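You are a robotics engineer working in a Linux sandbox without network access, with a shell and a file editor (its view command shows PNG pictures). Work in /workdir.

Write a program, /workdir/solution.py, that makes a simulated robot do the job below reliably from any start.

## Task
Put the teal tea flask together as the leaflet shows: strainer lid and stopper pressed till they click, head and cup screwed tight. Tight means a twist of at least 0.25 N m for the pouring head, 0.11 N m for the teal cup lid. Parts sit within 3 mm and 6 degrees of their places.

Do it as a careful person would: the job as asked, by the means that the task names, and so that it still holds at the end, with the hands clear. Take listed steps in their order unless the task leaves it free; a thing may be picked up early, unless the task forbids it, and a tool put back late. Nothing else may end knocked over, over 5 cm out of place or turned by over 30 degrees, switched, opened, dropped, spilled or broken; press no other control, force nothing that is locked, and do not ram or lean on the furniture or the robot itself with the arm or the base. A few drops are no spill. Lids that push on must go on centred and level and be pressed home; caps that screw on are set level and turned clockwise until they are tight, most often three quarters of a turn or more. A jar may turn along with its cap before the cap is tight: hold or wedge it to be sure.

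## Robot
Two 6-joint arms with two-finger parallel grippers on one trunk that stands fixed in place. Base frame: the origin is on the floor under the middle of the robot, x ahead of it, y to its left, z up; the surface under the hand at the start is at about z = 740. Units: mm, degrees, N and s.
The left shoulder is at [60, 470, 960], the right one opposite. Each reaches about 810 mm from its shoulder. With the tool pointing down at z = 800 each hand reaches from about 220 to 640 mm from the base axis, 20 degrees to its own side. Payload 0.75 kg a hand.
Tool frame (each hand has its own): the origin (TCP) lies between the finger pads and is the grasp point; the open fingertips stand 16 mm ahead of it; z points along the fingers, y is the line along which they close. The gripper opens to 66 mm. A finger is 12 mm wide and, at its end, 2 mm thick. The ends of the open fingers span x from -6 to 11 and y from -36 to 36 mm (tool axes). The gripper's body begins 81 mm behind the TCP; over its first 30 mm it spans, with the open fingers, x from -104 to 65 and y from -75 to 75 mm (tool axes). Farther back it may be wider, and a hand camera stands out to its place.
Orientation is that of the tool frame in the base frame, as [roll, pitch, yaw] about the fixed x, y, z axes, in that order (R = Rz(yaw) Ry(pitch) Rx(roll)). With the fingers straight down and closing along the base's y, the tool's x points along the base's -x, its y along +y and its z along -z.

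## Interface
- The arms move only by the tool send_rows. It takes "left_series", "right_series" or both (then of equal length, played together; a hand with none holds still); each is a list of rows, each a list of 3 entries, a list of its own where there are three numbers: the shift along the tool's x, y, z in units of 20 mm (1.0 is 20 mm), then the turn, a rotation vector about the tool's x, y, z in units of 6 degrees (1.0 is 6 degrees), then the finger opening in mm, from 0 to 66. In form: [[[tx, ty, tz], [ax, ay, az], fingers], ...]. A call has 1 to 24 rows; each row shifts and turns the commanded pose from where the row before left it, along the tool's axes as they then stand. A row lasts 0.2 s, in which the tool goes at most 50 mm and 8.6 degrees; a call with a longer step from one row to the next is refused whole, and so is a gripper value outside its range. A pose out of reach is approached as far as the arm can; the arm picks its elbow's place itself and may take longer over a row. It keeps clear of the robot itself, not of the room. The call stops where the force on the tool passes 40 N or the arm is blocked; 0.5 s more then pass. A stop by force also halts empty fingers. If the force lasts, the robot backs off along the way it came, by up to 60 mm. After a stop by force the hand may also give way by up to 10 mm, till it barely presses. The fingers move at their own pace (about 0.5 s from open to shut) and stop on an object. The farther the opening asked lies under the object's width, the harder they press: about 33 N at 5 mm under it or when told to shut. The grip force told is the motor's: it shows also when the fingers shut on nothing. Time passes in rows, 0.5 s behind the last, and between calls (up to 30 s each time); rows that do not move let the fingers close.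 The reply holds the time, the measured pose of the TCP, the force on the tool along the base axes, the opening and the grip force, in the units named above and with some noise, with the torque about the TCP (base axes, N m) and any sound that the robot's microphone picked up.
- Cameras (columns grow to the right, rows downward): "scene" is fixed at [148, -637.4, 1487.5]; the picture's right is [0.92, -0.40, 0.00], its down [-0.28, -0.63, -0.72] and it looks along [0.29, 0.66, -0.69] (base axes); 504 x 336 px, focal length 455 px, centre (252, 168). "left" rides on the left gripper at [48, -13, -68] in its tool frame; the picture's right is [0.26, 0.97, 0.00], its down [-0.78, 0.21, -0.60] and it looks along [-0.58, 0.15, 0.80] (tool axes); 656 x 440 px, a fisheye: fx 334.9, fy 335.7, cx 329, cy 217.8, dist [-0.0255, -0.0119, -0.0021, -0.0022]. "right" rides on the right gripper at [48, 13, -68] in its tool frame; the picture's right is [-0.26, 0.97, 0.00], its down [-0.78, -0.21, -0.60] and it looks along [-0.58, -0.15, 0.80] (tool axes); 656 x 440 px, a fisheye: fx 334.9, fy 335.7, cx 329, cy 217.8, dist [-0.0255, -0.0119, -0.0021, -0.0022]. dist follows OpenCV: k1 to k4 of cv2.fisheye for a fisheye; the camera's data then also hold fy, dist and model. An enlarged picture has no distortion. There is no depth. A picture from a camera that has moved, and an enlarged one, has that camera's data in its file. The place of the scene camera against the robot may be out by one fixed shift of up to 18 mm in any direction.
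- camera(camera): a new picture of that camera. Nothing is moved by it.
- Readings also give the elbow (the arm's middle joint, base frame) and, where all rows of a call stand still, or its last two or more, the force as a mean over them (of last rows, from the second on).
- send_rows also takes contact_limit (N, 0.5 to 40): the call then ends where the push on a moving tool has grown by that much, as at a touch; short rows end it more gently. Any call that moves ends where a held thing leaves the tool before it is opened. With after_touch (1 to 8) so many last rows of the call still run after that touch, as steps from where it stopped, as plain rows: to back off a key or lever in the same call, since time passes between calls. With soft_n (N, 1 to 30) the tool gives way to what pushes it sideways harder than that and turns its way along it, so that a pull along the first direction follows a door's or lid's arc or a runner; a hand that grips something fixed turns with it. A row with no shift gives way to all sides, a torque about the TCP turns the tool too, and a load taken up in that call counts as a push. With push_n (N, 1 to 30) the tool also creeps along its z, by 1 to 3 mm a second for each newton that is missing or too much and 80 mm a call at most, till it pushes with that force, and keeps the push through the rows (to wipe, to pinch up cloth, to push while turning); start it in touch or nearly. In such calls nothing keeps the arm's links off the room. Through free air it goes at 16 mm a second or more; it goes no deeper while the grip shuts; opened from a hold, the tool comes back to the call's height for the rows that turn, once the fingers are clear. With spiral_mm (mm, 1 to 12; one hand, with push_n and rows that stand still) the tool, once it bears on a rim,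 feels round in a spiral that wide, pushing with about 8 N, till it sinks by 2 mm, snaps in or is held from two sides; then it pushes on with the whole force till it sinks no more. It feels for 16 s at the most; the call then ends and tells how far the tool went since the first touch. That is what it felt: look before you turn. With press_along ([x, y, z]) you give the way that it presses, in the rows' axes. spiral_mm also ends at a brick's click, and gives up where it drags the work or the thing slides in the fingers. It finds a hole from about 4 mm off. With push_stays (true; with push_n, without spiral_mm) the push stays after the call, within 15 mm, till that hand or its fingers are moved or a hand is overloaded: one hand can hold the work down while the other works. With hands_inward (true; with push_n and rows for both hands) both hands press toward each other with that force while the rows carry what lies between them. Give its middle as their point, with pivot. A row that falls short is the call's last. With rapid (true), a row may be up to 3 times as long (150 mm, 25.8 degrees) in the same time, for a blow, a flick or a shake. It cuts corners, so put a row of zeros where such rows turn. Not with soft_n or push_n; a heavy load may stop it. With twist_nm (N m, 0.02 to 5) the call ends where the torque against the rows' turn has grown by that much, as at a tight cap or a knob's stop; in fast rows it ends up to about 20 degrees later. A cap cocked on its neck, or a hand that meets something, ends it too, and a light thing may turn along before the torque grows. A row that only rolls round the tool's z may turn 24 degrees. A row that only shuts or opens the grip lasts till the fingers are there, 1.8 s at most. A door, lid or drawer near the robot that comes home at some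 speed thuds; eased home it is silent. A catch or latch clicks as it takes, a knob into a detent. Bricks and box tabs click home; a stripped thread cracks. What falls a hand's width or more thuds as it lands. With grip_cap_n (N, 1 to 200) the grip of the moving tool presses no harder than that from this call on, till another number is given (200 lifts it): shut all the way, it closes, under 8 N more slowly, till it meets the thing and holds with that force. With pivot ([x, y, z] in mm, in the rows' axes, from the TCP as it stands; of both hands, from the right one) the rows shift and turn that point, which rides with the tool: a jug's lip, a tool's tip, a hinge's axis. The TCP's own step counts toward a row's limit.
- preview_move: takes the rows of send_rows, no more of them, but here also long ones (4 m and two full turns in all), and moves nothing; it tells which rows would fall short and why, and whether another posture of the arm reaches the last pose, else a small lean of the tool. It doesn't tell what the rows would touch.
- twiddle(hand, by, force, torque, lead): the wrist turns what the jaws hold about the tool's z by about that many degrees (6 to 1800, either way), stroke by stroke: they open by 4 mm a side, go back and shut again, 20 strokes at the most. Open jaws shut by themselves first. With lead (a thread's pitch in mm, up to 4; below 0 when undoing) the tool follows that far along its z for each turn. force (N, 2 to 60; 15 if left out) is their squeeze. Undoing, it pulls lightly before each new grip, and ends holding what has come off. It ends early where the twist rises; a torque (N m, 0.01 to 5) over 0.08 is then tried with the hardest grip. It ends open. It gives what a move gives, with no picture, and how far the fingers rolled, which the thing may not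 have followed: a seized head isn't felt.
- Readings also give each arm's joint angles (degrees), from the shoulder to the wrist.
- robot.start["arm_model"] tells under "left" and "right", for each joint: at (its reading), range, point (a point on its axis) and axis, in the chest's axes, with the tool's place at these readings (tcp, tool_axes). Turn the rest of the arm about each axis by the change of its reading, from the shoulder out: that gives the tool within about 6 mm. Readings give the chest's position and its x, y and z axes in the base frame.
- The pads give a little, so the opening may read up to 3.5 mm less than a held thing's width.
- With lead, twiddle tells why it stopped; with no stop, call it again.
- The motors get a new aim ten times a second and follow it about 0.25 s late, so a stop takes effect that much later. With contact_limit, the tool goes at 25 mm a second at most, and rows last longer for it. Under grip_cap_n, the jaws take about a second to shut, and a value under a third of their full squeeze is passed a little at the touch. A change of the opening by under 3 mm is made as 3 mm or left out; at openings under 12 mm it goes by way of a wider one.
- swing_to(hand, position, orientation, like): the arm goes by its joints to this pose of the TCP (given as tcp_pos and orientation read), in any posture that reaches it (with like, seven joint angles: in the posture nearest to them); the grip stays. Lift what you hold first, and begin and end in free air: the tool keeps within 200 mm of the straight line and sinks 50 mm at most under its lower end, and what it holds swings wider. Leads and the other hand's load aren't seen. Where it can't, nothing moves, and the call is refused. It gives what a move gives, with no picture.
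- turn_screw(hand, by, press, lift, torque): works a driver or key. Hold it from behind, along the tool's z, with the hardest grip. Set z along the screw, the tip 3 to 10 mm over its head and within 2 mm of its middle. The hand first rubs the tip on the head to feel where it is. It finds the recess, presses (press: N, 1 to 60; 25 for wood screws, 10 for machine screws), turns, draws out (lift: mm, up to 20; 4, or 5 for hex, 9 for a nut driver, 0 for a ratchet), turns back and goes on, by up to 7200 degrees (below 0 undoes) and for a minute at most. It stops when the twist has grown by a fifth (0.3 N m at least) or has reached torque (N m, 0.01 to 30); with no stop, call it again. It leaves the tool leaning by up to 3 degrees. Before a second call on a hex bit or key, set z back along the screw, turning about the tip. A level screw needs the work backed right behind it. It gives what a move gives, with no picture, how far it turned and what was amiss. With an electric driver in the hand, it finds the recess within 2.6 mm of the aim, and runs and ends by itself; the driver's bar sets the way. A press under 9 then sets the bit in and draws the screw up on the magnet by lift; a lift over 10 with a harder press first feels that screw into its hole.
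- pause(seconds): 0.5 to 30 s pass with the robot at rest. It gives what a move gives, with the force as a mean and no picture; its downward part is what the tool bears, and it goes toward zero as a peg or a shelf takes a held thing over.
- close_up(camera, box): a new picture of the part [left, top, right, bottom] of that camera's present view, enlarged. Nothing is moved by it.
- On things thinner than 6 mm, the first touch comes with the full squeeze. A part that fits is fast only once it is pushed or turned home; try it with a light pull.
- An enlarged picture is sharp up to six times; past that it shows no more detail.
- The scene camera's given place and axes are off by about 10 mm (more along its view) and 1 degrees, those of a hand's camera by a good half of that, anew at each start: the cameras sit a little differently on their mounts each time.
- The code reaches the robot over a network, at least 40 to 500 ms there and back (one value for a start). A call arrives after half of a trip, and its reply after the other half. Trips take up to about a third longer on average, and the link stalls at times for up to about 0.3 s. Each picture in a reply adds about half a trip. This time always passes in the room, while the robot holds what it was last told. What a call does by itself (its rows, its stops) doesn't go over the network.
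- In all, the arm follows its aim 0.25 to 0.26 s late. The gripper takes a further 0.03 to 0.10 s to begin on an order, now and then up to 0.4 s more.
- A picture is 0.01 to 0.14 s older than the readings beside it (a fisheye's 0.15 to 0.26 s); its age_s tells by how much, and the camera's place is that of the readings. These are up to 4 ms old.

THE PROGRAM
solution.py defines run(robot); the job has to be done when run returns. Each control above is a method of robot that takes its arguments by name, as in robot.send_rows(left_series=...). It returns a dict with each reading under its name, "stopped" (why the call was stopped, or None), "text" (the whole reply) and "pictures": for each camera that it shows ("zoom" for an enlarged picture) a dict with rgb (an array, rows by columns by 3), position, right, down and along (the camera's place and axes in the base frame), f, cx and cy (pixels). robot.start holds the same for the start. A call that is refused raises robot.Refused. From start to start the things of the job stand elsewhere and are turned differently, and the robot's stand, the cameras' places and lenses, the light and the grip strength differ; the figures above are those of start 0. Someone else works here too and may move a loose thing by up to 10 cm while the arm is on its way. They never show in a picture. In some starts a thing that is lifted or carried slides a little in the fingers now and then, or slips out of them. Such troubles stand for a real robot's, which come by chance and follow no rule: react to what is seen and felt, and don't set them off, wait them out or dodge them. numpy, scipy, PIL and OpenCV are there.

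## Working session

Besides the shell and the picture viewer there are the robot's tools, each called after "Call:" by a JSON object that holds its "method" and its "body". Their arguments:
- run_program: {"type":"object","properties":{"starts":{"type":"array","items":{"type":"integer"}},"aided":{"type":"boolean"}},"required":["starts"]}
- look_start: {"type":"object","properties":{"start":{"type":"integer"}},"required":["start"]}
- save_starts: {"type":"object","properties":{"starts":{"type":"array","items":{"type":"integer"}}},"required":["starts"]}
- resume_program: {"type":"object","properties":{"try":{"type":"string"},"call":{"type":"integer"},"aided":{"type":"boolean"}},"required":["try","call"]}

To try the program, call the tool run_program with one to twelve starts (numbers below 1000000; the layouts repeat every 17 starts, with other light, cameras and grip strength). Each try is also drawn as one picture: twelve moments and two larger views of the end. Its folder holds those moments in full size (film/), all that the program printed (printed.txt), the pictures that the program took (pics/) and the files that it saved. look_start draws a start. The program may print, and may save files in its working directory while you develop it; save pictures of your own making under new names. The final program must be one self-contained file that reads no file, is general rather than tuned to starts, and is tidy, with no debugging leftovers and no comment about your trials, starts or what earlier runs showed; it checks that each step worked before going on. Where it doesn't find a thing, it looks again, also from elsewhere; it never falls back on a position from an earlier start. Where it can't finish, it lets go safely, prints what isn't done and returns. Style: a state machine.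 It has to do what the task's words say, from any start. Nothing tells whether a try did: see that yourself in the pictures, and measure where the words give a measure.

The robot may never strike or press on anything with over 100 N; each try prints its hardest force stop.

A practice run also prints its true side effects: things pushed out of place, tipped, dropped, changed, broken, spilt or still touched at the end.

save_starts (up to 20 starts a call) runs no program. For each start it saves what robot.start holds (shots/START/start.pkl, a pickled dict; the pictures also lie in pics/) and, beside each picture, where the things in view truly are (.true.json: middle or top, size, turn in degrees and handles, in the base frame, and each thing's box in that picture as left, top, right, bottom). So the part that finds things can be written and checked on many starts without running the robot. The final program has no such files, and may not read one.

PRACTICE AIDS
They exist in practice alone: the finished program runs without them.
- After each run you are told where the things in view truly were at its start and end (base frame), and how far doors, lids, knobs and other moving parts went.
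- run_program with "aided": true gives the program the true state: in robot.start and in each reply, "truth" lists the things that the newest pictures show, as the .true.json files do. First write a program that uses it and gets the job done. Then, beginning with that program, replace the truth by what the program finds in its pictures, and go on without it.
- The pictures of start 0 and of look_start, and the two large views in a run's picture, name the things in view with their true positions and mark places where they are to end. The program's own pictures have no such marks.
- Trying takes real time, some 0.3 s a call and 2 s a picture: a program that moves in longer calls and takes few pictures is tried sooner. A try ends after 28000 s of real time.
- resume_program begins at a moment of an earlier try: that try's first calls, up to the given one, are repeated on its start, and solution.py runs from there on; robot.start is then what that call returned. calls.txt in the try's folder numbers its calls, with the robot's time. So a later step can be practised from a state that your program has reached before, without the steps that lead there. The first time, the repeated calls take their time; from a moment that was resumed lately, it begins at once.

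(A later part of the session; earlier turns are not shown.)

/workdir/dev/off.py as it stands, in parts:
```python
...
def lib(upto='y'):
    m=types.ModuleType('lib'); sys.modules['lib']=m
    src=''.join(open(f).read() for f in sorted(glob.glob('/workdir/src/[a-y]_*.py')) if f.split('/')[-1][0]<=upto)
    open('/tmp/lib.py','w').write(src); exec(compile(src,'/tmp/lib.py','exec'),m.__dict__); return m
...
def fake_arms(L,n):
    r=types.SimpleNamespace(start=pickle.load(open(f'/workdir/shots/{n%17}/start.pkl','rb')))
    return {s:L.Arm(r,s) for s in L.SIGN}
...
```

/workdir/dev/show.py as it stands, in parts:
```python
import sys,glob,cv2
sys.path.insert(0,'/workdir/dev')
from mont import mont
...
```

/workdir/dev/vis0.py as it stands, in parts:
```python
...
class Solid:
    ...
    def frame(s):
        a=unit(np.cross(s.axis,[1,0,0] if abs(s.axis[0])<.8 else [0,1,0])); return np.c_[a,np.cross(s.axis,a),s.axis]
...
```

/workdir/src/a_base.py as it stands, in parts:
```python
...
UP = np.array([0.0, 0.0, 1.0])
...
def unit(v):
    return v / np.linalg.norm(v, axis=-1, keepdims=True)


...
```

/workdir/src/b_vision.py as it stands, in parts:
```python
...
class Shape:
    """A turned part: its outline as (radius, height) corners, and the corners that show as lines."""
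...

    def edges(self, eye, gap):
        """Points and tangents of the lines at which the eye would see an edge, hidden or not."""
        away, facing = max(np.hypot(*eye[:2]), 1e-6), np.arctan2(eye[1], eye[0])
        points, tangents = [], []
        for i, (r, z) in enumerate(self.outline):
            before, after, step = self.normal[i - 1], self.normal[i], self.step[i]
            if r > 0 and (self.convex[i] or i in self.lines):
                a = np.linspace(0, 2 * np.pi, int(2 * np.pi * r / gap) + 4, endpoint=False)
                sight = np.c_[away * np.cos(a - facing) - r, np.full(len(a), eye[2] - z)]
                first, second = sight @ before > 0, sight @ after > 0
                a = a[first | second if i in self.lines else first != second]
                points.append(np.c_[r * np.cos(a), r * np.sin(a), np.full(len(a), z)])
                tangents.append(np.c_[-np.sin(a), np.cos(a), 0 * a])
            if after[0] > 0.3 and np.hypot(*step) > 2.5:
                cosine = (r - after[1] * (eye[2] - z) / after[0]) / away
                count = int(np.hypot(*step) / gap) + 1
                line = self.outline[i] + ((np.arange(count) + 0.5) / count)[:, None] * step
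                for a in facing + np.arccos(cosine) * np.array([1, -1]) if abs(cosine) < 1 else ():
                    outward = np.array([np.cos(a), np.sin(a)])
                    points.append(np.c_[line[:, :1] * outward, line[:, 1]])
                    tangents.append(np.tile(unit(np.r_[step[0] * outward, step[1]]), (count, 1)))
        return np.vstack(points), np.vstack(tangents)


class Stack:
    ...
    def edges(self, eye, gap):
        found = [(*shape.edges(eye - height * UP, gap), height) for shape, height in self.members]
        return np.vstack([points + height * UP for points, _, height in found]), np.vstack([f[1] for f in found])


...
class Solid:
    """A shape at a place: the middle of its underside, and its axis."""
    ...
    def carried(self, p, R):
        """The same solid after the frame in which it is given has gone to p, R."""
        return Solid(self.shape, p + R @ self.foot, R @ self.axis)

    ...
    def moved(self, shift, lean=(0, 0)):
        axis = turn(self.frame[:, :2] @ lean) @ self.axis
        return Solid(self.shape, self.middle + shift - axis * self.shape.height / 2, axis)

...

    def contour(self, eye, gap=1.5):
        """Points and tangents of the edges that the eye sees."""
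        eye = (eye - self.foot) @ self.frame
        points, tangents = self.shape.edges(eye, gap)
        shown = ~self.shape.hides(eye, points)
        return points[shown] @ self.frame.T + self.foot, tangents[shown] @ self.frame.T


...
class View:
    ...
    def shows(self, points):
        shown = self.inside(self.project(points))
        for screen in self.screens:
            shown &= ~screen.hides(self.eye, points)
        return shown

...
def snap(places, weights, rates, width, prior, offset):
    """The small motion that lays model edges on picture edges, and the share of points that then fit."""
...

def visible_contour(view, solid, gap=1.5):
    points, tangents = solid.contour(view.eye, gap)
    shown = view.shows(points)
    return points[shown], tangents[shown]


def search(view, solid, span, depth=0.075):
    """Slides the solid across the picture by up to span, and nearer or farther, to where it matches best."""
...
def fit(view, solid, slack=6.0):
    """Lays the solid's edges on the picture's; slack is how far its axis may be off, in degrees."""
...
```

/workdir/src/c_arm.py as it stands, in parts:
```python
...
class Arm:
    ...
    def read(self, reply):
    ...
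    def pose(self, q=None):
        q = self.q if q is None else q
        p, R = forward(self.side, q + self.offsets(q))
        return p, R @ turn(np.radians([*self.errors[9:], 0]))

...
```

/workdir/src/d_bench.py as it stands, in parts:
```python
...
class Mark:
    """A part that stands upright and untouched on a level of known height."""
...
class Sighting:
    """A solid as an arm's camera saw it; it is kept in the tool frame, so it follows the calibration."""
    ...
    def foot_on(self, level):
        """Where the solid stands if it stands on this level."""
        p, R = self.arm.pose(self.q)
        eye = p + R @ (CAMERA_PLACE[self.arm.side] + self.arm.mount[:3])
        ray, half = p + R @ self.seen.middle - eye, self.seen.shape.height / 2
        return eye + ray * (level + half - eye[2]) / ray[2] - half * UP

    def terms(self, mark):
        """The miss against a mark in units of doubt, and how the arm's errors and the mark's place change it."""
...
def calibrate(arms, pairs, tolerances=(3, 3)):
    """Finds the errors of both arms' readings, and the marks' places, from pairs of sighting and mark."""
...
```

View /tmp/a.png

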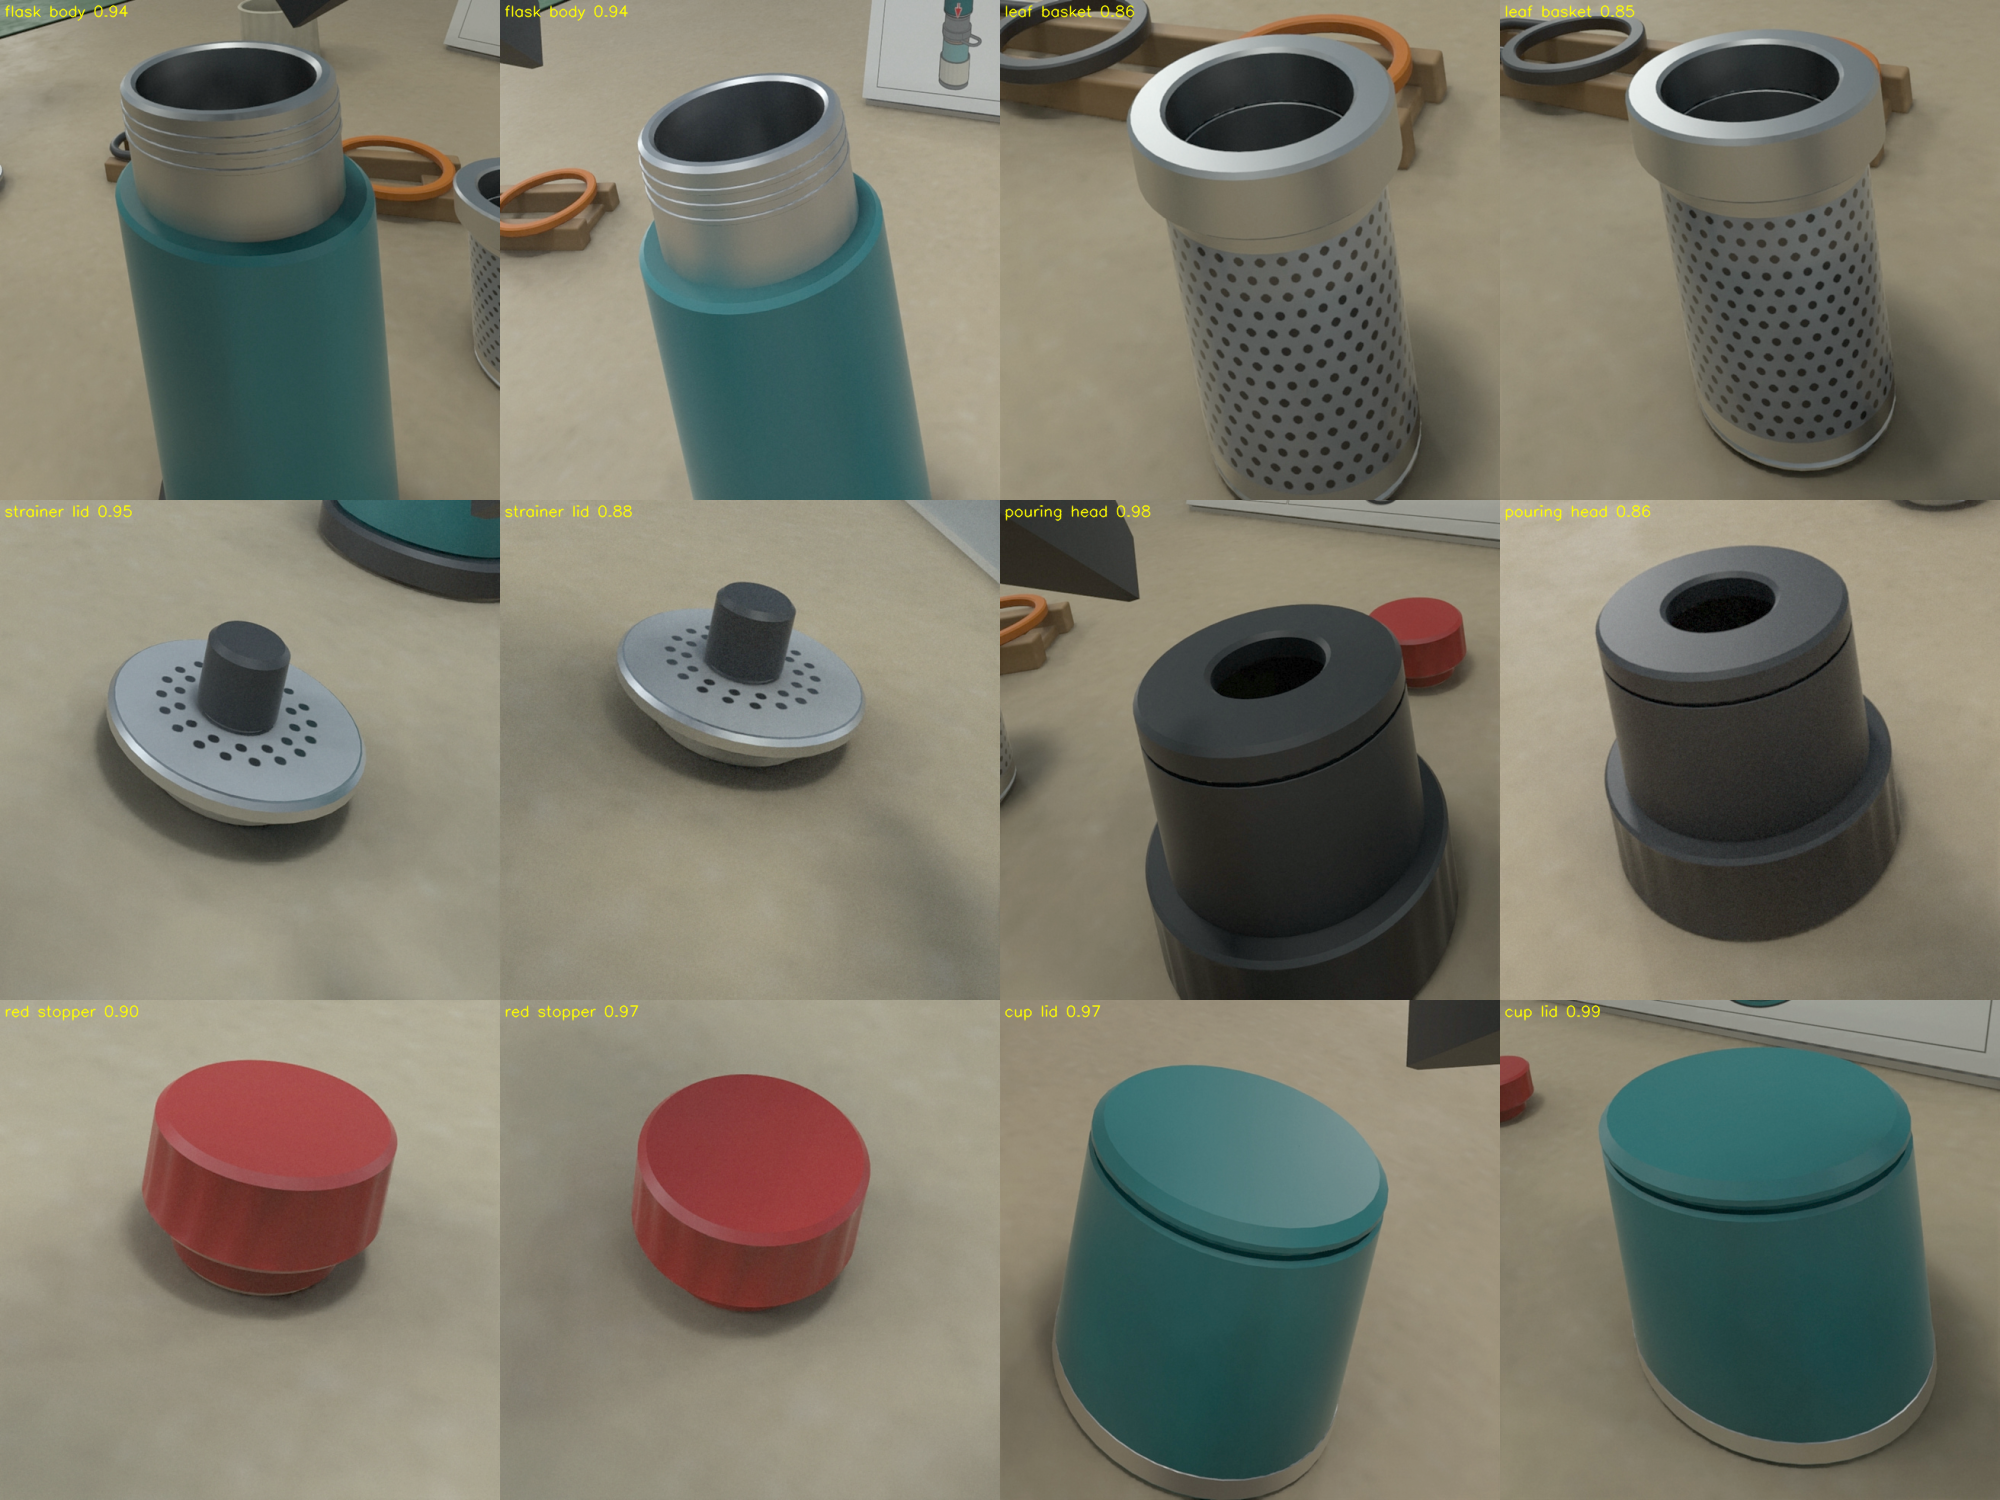

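```bash
cd /workdir; python3 - <<'E'
s=open('src/b_vision.py').read()
s=s.replace('''    def edges(self, eye, gap):
        """Points and tangents of the lines at which the eye would see an edge, hidden or not."""''','''    def edges(self, eye, gap, bevels):
        """Points and tangents of the lines at which the eye would see an edge, hidden or not."""''')
s=s.replace("a = a[first | second if i in self.lines else first != second]","a = a[first | second if bevels or i in self.lines else first != second]")
s=s.replace('''    def edges(self, eye, gap):
        found = [(*shape.edges(eye - height * UP, gap), height)''','''    def edges(self, eye, gap, bevels):
        found = [(*shape.edges(eye - height * UP, gap, bevels), height)''')
s=s.replace("def contour(self, eye, gap=1.5):","def contour(self, eye, gap=1.5, bevels=False):").replace("self.shape.edges(eye, gap)","self.shape.edges(eye, gap, bevels)")
s=s.replace('''def visible_contour(view, solid, gap=1.5):
    points, tangents = solid.contour(view.eye, gap)''','''def visible_contour(view, solid, gap=1.5, bevels=False):
    points, tangents = solid.contour(view.eye, gap, bevels)''')
open('src/b_vision.py','w').write(s)
E
cat > dev/shapes1.py <<'E'
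# parametrised outlines
P0={
'flask body':dict(rf=29,bf=.8,hf=10,rb=26,bb=1.4,hs=100,rn=21.5,bn=1.1,H=124,ri=18,bi=1.0),
'grip sleeve':dict(ro=29.5,ri=26.5,H=50,b=.85),
'orange seal':dict(ro=26,ri=21.7,H=4.1,b=.55),
'carry ring':dict(ro=27.5,ri=21.9,H=5.8,b=.63),
'leaf basket':dict(r0=16.7,b0=.7,rb=16.7,hc=50,rc=20.5,b=.7,H=60,ri=14.6),
'strainer lid':dict(rp=14.15,bp=.85,h1=5.7,rf=20.5,b=.85,h2=9.2,rk=6.43,bk=.85,H=20.95),
'pouring head':dict(rs=28.7,bs=1.2,hs=17,ru=24.65,b=1.2,H=48.4,ri=10.8,bi=1.05),
'red stopper':dict(rp=10.1,bp=.8,h1=6.6,r=15,b=.8,H=18.3),
'cup lid':dict(r=29,b0=.5,hb=4.6,b=2.2,H=50.85)}
def tube(ro,ri,H,b): return [(ri+b,0),(ro-b,0),(ro,b),(ro,H-b),(ro-b,H),(ri+b,H),(ri,H-b),(ri,b)]
def flask(rf,bf,hf,rb,bb,hs,rn,bn,H,ri,bi): return [(0,0),(rf-bf,0),(rf,bf),(rf,hf-bf),(rf-bf,hf),(rb,hf),(rb,hs-bb),(rb-bb,hs),(rn,hs),(rn,H-bn),(rn-bn,H),(ri+bi,H),(ri,H-bi),(ri,10),(0,10)]
def basket(r0,b0,rb,hc,rc,b,H,ri): return [(0,0),(rb-b0,0),(rb,b0),(rb,hc),(rc-b,hc),(rc,hc+b),(rc,H-b),(rc-b,H),(ri+b,H),(ri,H-b),(ri,3),(0,3)]
def lid(rp,bp,h1,rf,b,h2,rk,bk,H): return [(0,0),(rp-bp,0),(rp,bp),(rp,h1),(rf-b,h1),(rf,h1+b),(rf,h2-b),(rf-b,h2),(rk,h2),(rk,H-bk),(rk-bk,H),(0,H)]
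def head(rs,bs,hs,ru,b,H,ri,bi): return [(0,0),(rs-bs,0),(rs,bs),(rs,hs-bs),(rs-bs,hs),(ru,hs),(ru,H-b),(ru-b,H),(ri+bi,H),(ri,H-bi),(ri,10),(0,10)]
def stopper(rp,bp,h1,r,b,H): return [(0,0),(rp-bp,0),(rp,bp),(rp,h1),(r-b,h1),(r,h1+b),(r,H-b),(r-b,H),(0,H)]
def cup(r,b0,hb,b,H): return [(0,0),(r-b0,0),(r,b0),(r,hb),(r,H-b),(r-b,H),(0,H)]
F={'flask body':(flask,(5,8,12)),'grip sleeve':(tube,(3,6)),'orange seal':(tube,()),'carry ring':(tube,()),'leaf basket':(basket,(9,)),'strainer lid':(lid,(8,)),'pouring head':(head,(9,)),'red stopper':(stopper,()),'cup lid':(cup,(3,))}
E
cat > dev/calshape1.py <<'E'
import sys; sys.path.insert(0,'/workdir/dev')
from off import *
import cv2, shapes1 as S
L=lib(); L.log=lambda *a:0
P={k:dict(v) for k,v in S.P0.items()}
if len(sys.argv)>1: P=pickle.load(open('/workdir/dev/par1.pkl','rb'))
def shape(k,p=None): return L.Shape(S.F[k][0](**(p or P[k])),S.F[k][1])
def load(run):
    V=pickle.load(open(f'/workdir/runs/{run}/views.pkl','rb')); st=pickle.load(open(f'/workdir/runs/{run}/state.pkl','rb')); arms=fake_arms(L,0)
    for a,e,m in zip(arms.values(),st['errors'],st['mount']): a.errors=e.copy(); a.mount=m
    return V,st,arms
def mk(v,arms):
    a=arms[v['side']]; a.q=v['q']; a.width=v['width']; pic=dict(v['pic']); pic['rgb']=cv2.imdecode(pic['rgb'],1); return a.view(pic)
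D=[]
for run in ('017_start12','017_start22','017_start9'):
    V,st,arms=load(run); V=V[:-4]
    D.append((V,st,arms,{k:L.Mark(shape(k),f,f[2]) for k,f in st['marks'].items()}))
for rnd in range(2):
    obs={k:[] for k in P}
    for V,st,arms,marks in D:
        for k in marks: marks[k]=L.Mark(shape(k),marks[k].solid.foot,marks[k].solid.foot[2])
        pairs=[]; near=[]
        for v in V:
            view=mk(v,arms)
            for k in (marks if 'dist' in v['pic'] else [v['what']]):
                s=marks[k].solid; view.screens=view.screens[:4]+[m.solid for kk,m in marks.items() if kk!=k]
                if 'dist' in v['pic']:
                    if view.shows(s.contour(view.eye)[0]).mean()<.9 or np.linalg.norm(s.middle-view.eye)>500: continue
                    f=L.fit(view,L.search(view,s,5,0),1.)
                else: f=L.fit(view,L.search(view,s,8,.025),.5)
                if f.score>.65:
                    sg=L.Sighting(view,f); sg.enlarged=False; pairs.append((sg,marks[k]))
                    if 'dist' not in v['pic']: near.append((v,k,sg))
        e0={s:a.errors.copy() for s,a in arms.items()}
        z0=[sg.seen.carried(*sg.arm.pose(sg.q)).foot[2]-marks[k].solid.foot[2] for v,k,sg in near]
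        L.calibrate(list(arms.values()),pairs,(5,3,3,3))
        r=np.array([sg.terms(m)[0][:3] for sg,m in pairs]); print('res',np.sqrt((r**2).mean(0)),[a.errors-e0[s] for s,a in arms.items()])
        print(' dz',np.round(z0,1),'\n ->',np.round([sg.seen.carried(*sg.arm.pose(sg.q)).foot[2]-marks[k].solid.foot[2] for v,k,sg in near],1))
        for v,k,sg in near:
            view=mk(v,arms); view.screens+=[m.solid for kk,m in marks.items() if kk!=k]
            obs[k].append([view,L.Solid(shape(k),sg.foot_on(marks[k].solid.foot[2])),marks[k].solid.foot[2]])
    for k,O in obs.items():
        names=list(P[k]); n=len(names); p0=np.array([S.P0[k][x] for x in names],float)
        for reach,width in ((8,3),(6,2),(5,1.3),(4,1),(3,.7),(3,.7)):
            sh=shape(k); dout=np.array([(np.array(S.F[k][0](**{**P[k],x:P[k][x]+1}),float)-sh.outline) for x in names])
            parts=[]; prior=[np.full(n,1/.6**2)]; off=[np.array([P[k][x] for x in names])-p0]
            for j,o in enumerate(O):
                view,s,lev=o; s=o[1]=L.Solid(sh,s.foot,s.axis)
                pts,tan=L.visible_contour(view,s,1.5,True); loc=(pts-s.foot)@s.frame; rz=np.c_[np.hypot(loc[:,0],loc[:,1]),loc[:,2]]
                u=(((rz[:,None]-sh.outline)*sh.step).sum(2)/(sh.step**2).sum(1)).clip(0,1); d=np.linalg.norm(sh.outline+u[...,None]*sh.step-rz[:,None],axis=2); i=d.argmin(1); u=u[np.arange(len(i)),i][:,None]
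                rad=L.unit(loc[:,:2])@s.frame[:,:2].T; M=[]
                for dd in dout:
                    c=dd[i]*(1-u)+np.roll(dd,-1,0)[i]*u; M.append(rad*c[:,:1]+s.axis*c[:,1:])
                M+=[*np.eye(3),*(np.cross(s.frame[:,q],pts-s.middle) for q in (0,1))]
                pl,w,ra=view.edges(pts,tan,M,reach); R=np.zeros((len(pts),n+5*len(O))); R[:,:n]=ra[:,:n]; R[:,n+5*j:n+5*j+5]=ra[:,n:]
                parts.append((pl,w,R)); prior.append([.01,.01,1/.5**2,*[np.radians(.3)**-2]*2]); off.append([0,0,s.foot[2]-lev,*(np.cross(L.UP,s.axis)@s.frame[:,:2])])
            m,sc=L.snap(*(np.vstack(x) for x in zip(*parts)),width,np.concatenate(prior),np.concatenate(off))
            for x,dv in zip(names,m): P[k][x]+=dv
            for j,o in enumerate(O): o[1]=o[1].moved(m[n+5*j:n+5*j+3],m[n+5*j+3:n+5*j+5])
        print(k,len(O),'%.2f'%sc,' '.join('%s=%.2f'%kv for kv in P[k].items()),'dz',np.round([o[1].foot[2]-o[2] for o in O],1))
pickle.dump(P,open('/workdir/dev/par1.pkl','wb'))
E
python3 dev/calshape1.py
```

```text
res [0.33 0.42 0.54] [array([-1.27,  0.52,  0.1 , -0.31,  0.14,  0.12, -0.17,  0.27, -0.09,  0.05, -0.13]), array([ 0.87, -0.01,  0.05, -0.19,  1.17,  0.18,  0.2 ,  0.12,  0.13, -0.1 , -0.16])]
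 dz [4.4 4.2 4.  4.2 6.1 6.2 4.6 3.8 2.9 3.7 5.8 6.1 6.8 6.6 6.8 4.8 5.8 5.  7.4] 
 -> [ 0.2 -0.2  0.4  0.3  1.3  1.2  0.3  0.3  0.1  0.7 -0.1  0.   2.2  0.6  0.5 -0.1  0.2  0.9  1.5]
res [0.38 0.36 0.59] [array([-0.23,  0.07,  0.61, -0.13, -0.65,  0.09, -0.05, -0.02,  0.07,  0.03, -0.14]), array([ 0.09, -0.15,  0.69,  0.14, -0.5 , -0.03,  0.48, -0.14,  0.33, -0.03, -0.12])]
 dz [5.  3.3 4.7 2.9 4.9 4.5 4.3 4.7 4.1 4.1 4.2 4.2 6.4 6.8 5.8 6.1 7.1 6.8 2.9 2.9 3.3 3.6 3.8 6.2 2.8 3.4] 
 -> [ 0.1  0.2  0.  -0.   1.4  1.3  1.3  1.7  0.8  0.8  0.3  0.3  0.5  1.1  0.5  0.6  1.9  1.5 -0.4 -0.4  0.4  0.8 -0.1 -0.1 -1.3 -0.8]
res [0.37 0.41 0.52] [array([ 0.02,  0.07,  0.22, -0.18,  0.05,  0.13,  0.28, -0.21,  0.53, -0.  , -0.06]), array([ 0.3 ,  0.01,  0.65,  0.09, -0.67,  0.03,  0.02, -0.01, -0.46, -0.03, -0.18])]
 dz [ 2.4 -3.1  3.8  4.1  3.   3.6  1.6  1.9  3.3  3.   2.7  2.9  2.9  3.3  3.3  3.   3.3  2.4  4.1  2.9  4.2  4.   2.1  2.7  2.6  3.1] 
 -> [-0.4 -5.7  1.1  1.1 -0.6 -0.3 -0.4  0.   0.9  0.6 -0.2 -0.3 -0.7 -0.5 -0.3 -0.5 -0.4 -0.5  0.6  0.1  1.6  1.5 -0.6 -0.4 -0.8 -0.8]
flask body 9 0.90 rf=28.93 bf=1.45 hf=10.19 rb=25.99 bb=1.22 hs=99.96 rn=21.21 bn=0.93 H=124.01 ri=17.89 bi=0.96 dz [ 0.7  0.5  0.6 -0.5 -0.1 -0.4 -0.2 -0.4 -0.1]
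grip sleeve 10 0.93 ro=29.51 ri=26.40 H=50.06 b=0.90 dz [ 0.1  0.2  0.3  0.3 -0.  -0.1 -0.2  0.2 -0.4 -0.5]
orange seal 7 0.93 ro=26.30 ri=21.92 H=4.54 b=0.72 dz [ 0.  -0.3  0.1  0.2  0.2  0.  -0. ]
carry ring 8 0.90 ro=27.60 ri=21.94 H=5.97 b=0.71 dz [-0.1 -0.4 -0.3 -0.2  0.   0.6  0.3  0.1]
leaf basket 4 0.91 r0=16.70 b0=0.69 rb=16.73 hc=49.66 rc=20.55 b=0.73 H=59.75 ri=14.55 dz [ 0.4  0.1 -0.5 -0.4]
strainer lid 8 0.88 rp=13.92 bp=0.47 h1=5.84 rf=20.54 b=0.73 h2=8.93 rk=6.50 bk=1.00 H=20.93 dz [ 0.2  0.3  0.  -0.1 -0.3  0.1 -0.2 -0.3]
pouring head 9 0.91 rs=29.02 bs=0.70 hs=16.18 ru=24.91 b=1.02 H=48.25 ri=10.93 bi=1.02 dz [-0.1 -0.1  0.2  0.2 -0.  -0.4 -0.2  0.1  0.2]
red stopper 6 0.94 rp=10.09 bp=0.83 h1=6.40 r=14.98 b=1.02 H=18.42 dz [ 0.2  0.2 -0.2 -0.  -0.3  0. ]
cup lid 10 0.95 r=29.03 b0=0.51 hb=4.81 b=2.00 H=50.98 dz [ 0.2  0.   0.5  0.5  0.   0.3 -0.6 -0.5  0.2 -0.2]
res [0.38 0.42 0.51] [array([ 0.04,  0.01,  0.02, -0.01,  0.  , -0.01, -0.07, -0.02,  0.14,  0.  ,  0.  ]), array([ 0.04, -0.15,  0.19, -0.18, -0.29, -0.18,  0.24,  0.06, -1.23, -0.  , -0.04])]
 dz [ 0.3  0.1 -0.1 -0.4 -0.2 -0.1  0.7  0.5  0.1 -1.3  0.2  0.1 -0.3 -0.   0.2  0.   0.1  0.2  1.4  1.7 -0.   0.2  1.6  1.6  0.5 -0.3] 
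 -> [ 0.5  0.2 -0.  -0.3  0.1  0.1  0.8  0.5  0.1 -1.3  0.5  0.4 -0.1  0.2  0.5  0.4  0.4  0.4  0.3  0.6 -0.5 -0.6  1.1  0.9 -0.4 -1. ]
res [0.35 0.34 0.54] [array([ 0.04, -0.05, -0.04, -0.01, -0.02, -0.04,  0.06,  0.11, -0.03,  0.02,  0.01]), array([-0.05, -0.03, -0.06,  0.01, -0.01,  0.03,  0.04,  0.19, -0.06, -0.01, -0.01])]
 dz [-0.3 -0.3  0.  -0.   0.2 -0.1 -0.4  0.1  0.5  0.5  0.3  0.3  0.   0.7 -0.4 -0.2  0.2  0.3 -0.3 -0.  -0.   0.3 -0.  -0.1 -0.6 -0.2] 
 -> [-0.1 -0.   0.2  0.3  0.4  0.2 -0.1  0.3  0.7  0.7  0.6  0.6  0.1  0.8 -0.3 -0.1  0.3  0.4 -0.   0.2  0.2  0.5  0.2  0.1 -0.4  0. ]
res [0.36 0.59 0.57] [array([ 0.02, -0.05, -0.  , -0.01, -0.  ,  0.  ,  0.03,  0.03,  0.11, -0.  ,  0.02]), array([-0.02, -0.11,  0.05,  0.05, -0.04,  0.03,  0.13, -0.06,  0.19, -0.  , -0.05])]
 dz [-0.4 -6.  -0.  -0.  -0.4 -0.  -0.2  0.2  0.3  0.1 -0.7 -0.7 -0.4 -0.3 -0.3 -0.5 -0.4 -0.5  0.2 -0.3  0.1  0.2 -0.5 -0.2 -0.5 -0.4] 
 -> [-0.2 -5.8  0.2  0.1 -0.2  0.2 -0.1  0.4  0.5  0.3 -0.4 -0.5 -0.2 -0.1 -0.3 -0.4 -0.5 -0.4  0.3  0.   0.3  0.4 -0.3  0.  -0.5 -0.3]
flask body 10 0.94 rf=28.94 bf=1.46 hf=10.23 rb=26.00 bb=1.22 hs=100.15 rn=21.22 bn=0.93 H=124.22 ri=17.89 bi=0.96 dz [ 0.6  0.3  0.8  0.7 -0.5 -0.1 -0.4 -0.2 -0.4 -0.1]
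grip sleeve 10 0.93 ro=29.55 ri=26.43 H=50.11 b=0.91 dz [ 0.2  0.2  0.5  0.4  0.  -0.  -0.3  0.2 -0.6 -0.5]
orange seal 8 0.92 ro=26.33 ri=21.95 H=4.54 b=0.72 dz [-0.3 -0.  -0.2  0.2  0.2  0.2  0.1  0.1]
carry ring 8 0.90 ro=27.64 ri=21.97 H=5.98 b=0.71 dz [-0.1 -0.5 -0.1 -0.1 -0.   0.6  0.3  0.1]
leaf basket 6 0.91 r0=16.70 b0=0.75 rb=16.74 hc=49.78 rc=20.57 b=0.73 H=59.88 ri=14.56 dz [ 0.3  0.   0.1  0.4 -0.6 -0.4]
strainer lid 8 0.88 rp=13.90 bp=0.47 h1=5.87 rf=20.56 b=0.73 h2=8.96 rk=6.50 bk=1.01 H=20.97 dz [ 0.1  0.3  0.2  0.1 -0.2  0.2 -0.2 -0.3]
pouring head 10 0.91 rs=29.04 bs=0.71 hs=16.14 ru=24.94 b=1.02 H=48.23 ri=10.94 bi=1.03 dz [ 0.1  0.  -0.5 -0.6  0.4  0.2 -0.3 -0.1  0.2  0.3]
red stopper 6 0.94 rp=10.10 bp=0.83 h1=6.42 r=15.01 b=1.02 H=18.46 dz [ 0.2  0.2 -0.1 -0.1 -0.2 -0. ]
cup lid 12 0.95 r=29.06 b0=0.46 hb=4.77 b=2.01 H=50.98 dz [ 0.4  0.3 -0.4 -1.   0.6  0.6  0.1  0.4 -0.5 -0.4  0.2 -0.1]
```

```bash
cd /workdir && wc -l src/*.py dev/*.py
```

```text
   110 src/a_base.py
   290 src/b_vision.py
   233 src/c_arm.py
   121 src/d_bench.py
    87 src/e_plan.py
   249 src/f_job.py
    56 dev/base0.py
    10 dev/build.py
    37 dev/calshape.py
    61 dev/calshape1.py
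    42 dev/devlog.py
    23 dev/expA.py
    32 dev/expB.py
    39 dev/expC.py
    31 dev/expD.py
    20 dev/expE.py
    26 dev/expF.py
    16 dev/expG.py
    27 dev/expH.py
    28 dev/fing0.py
    75 dev/fing1.py
    96 dev/kin.py
    14 dev/mont.py
    26 dev/off.py
    20 dev/shapes0.py
    19 dev/shapes1.py
    13 dev/show.py
   123 dev/vis0.py
  1924 total
```

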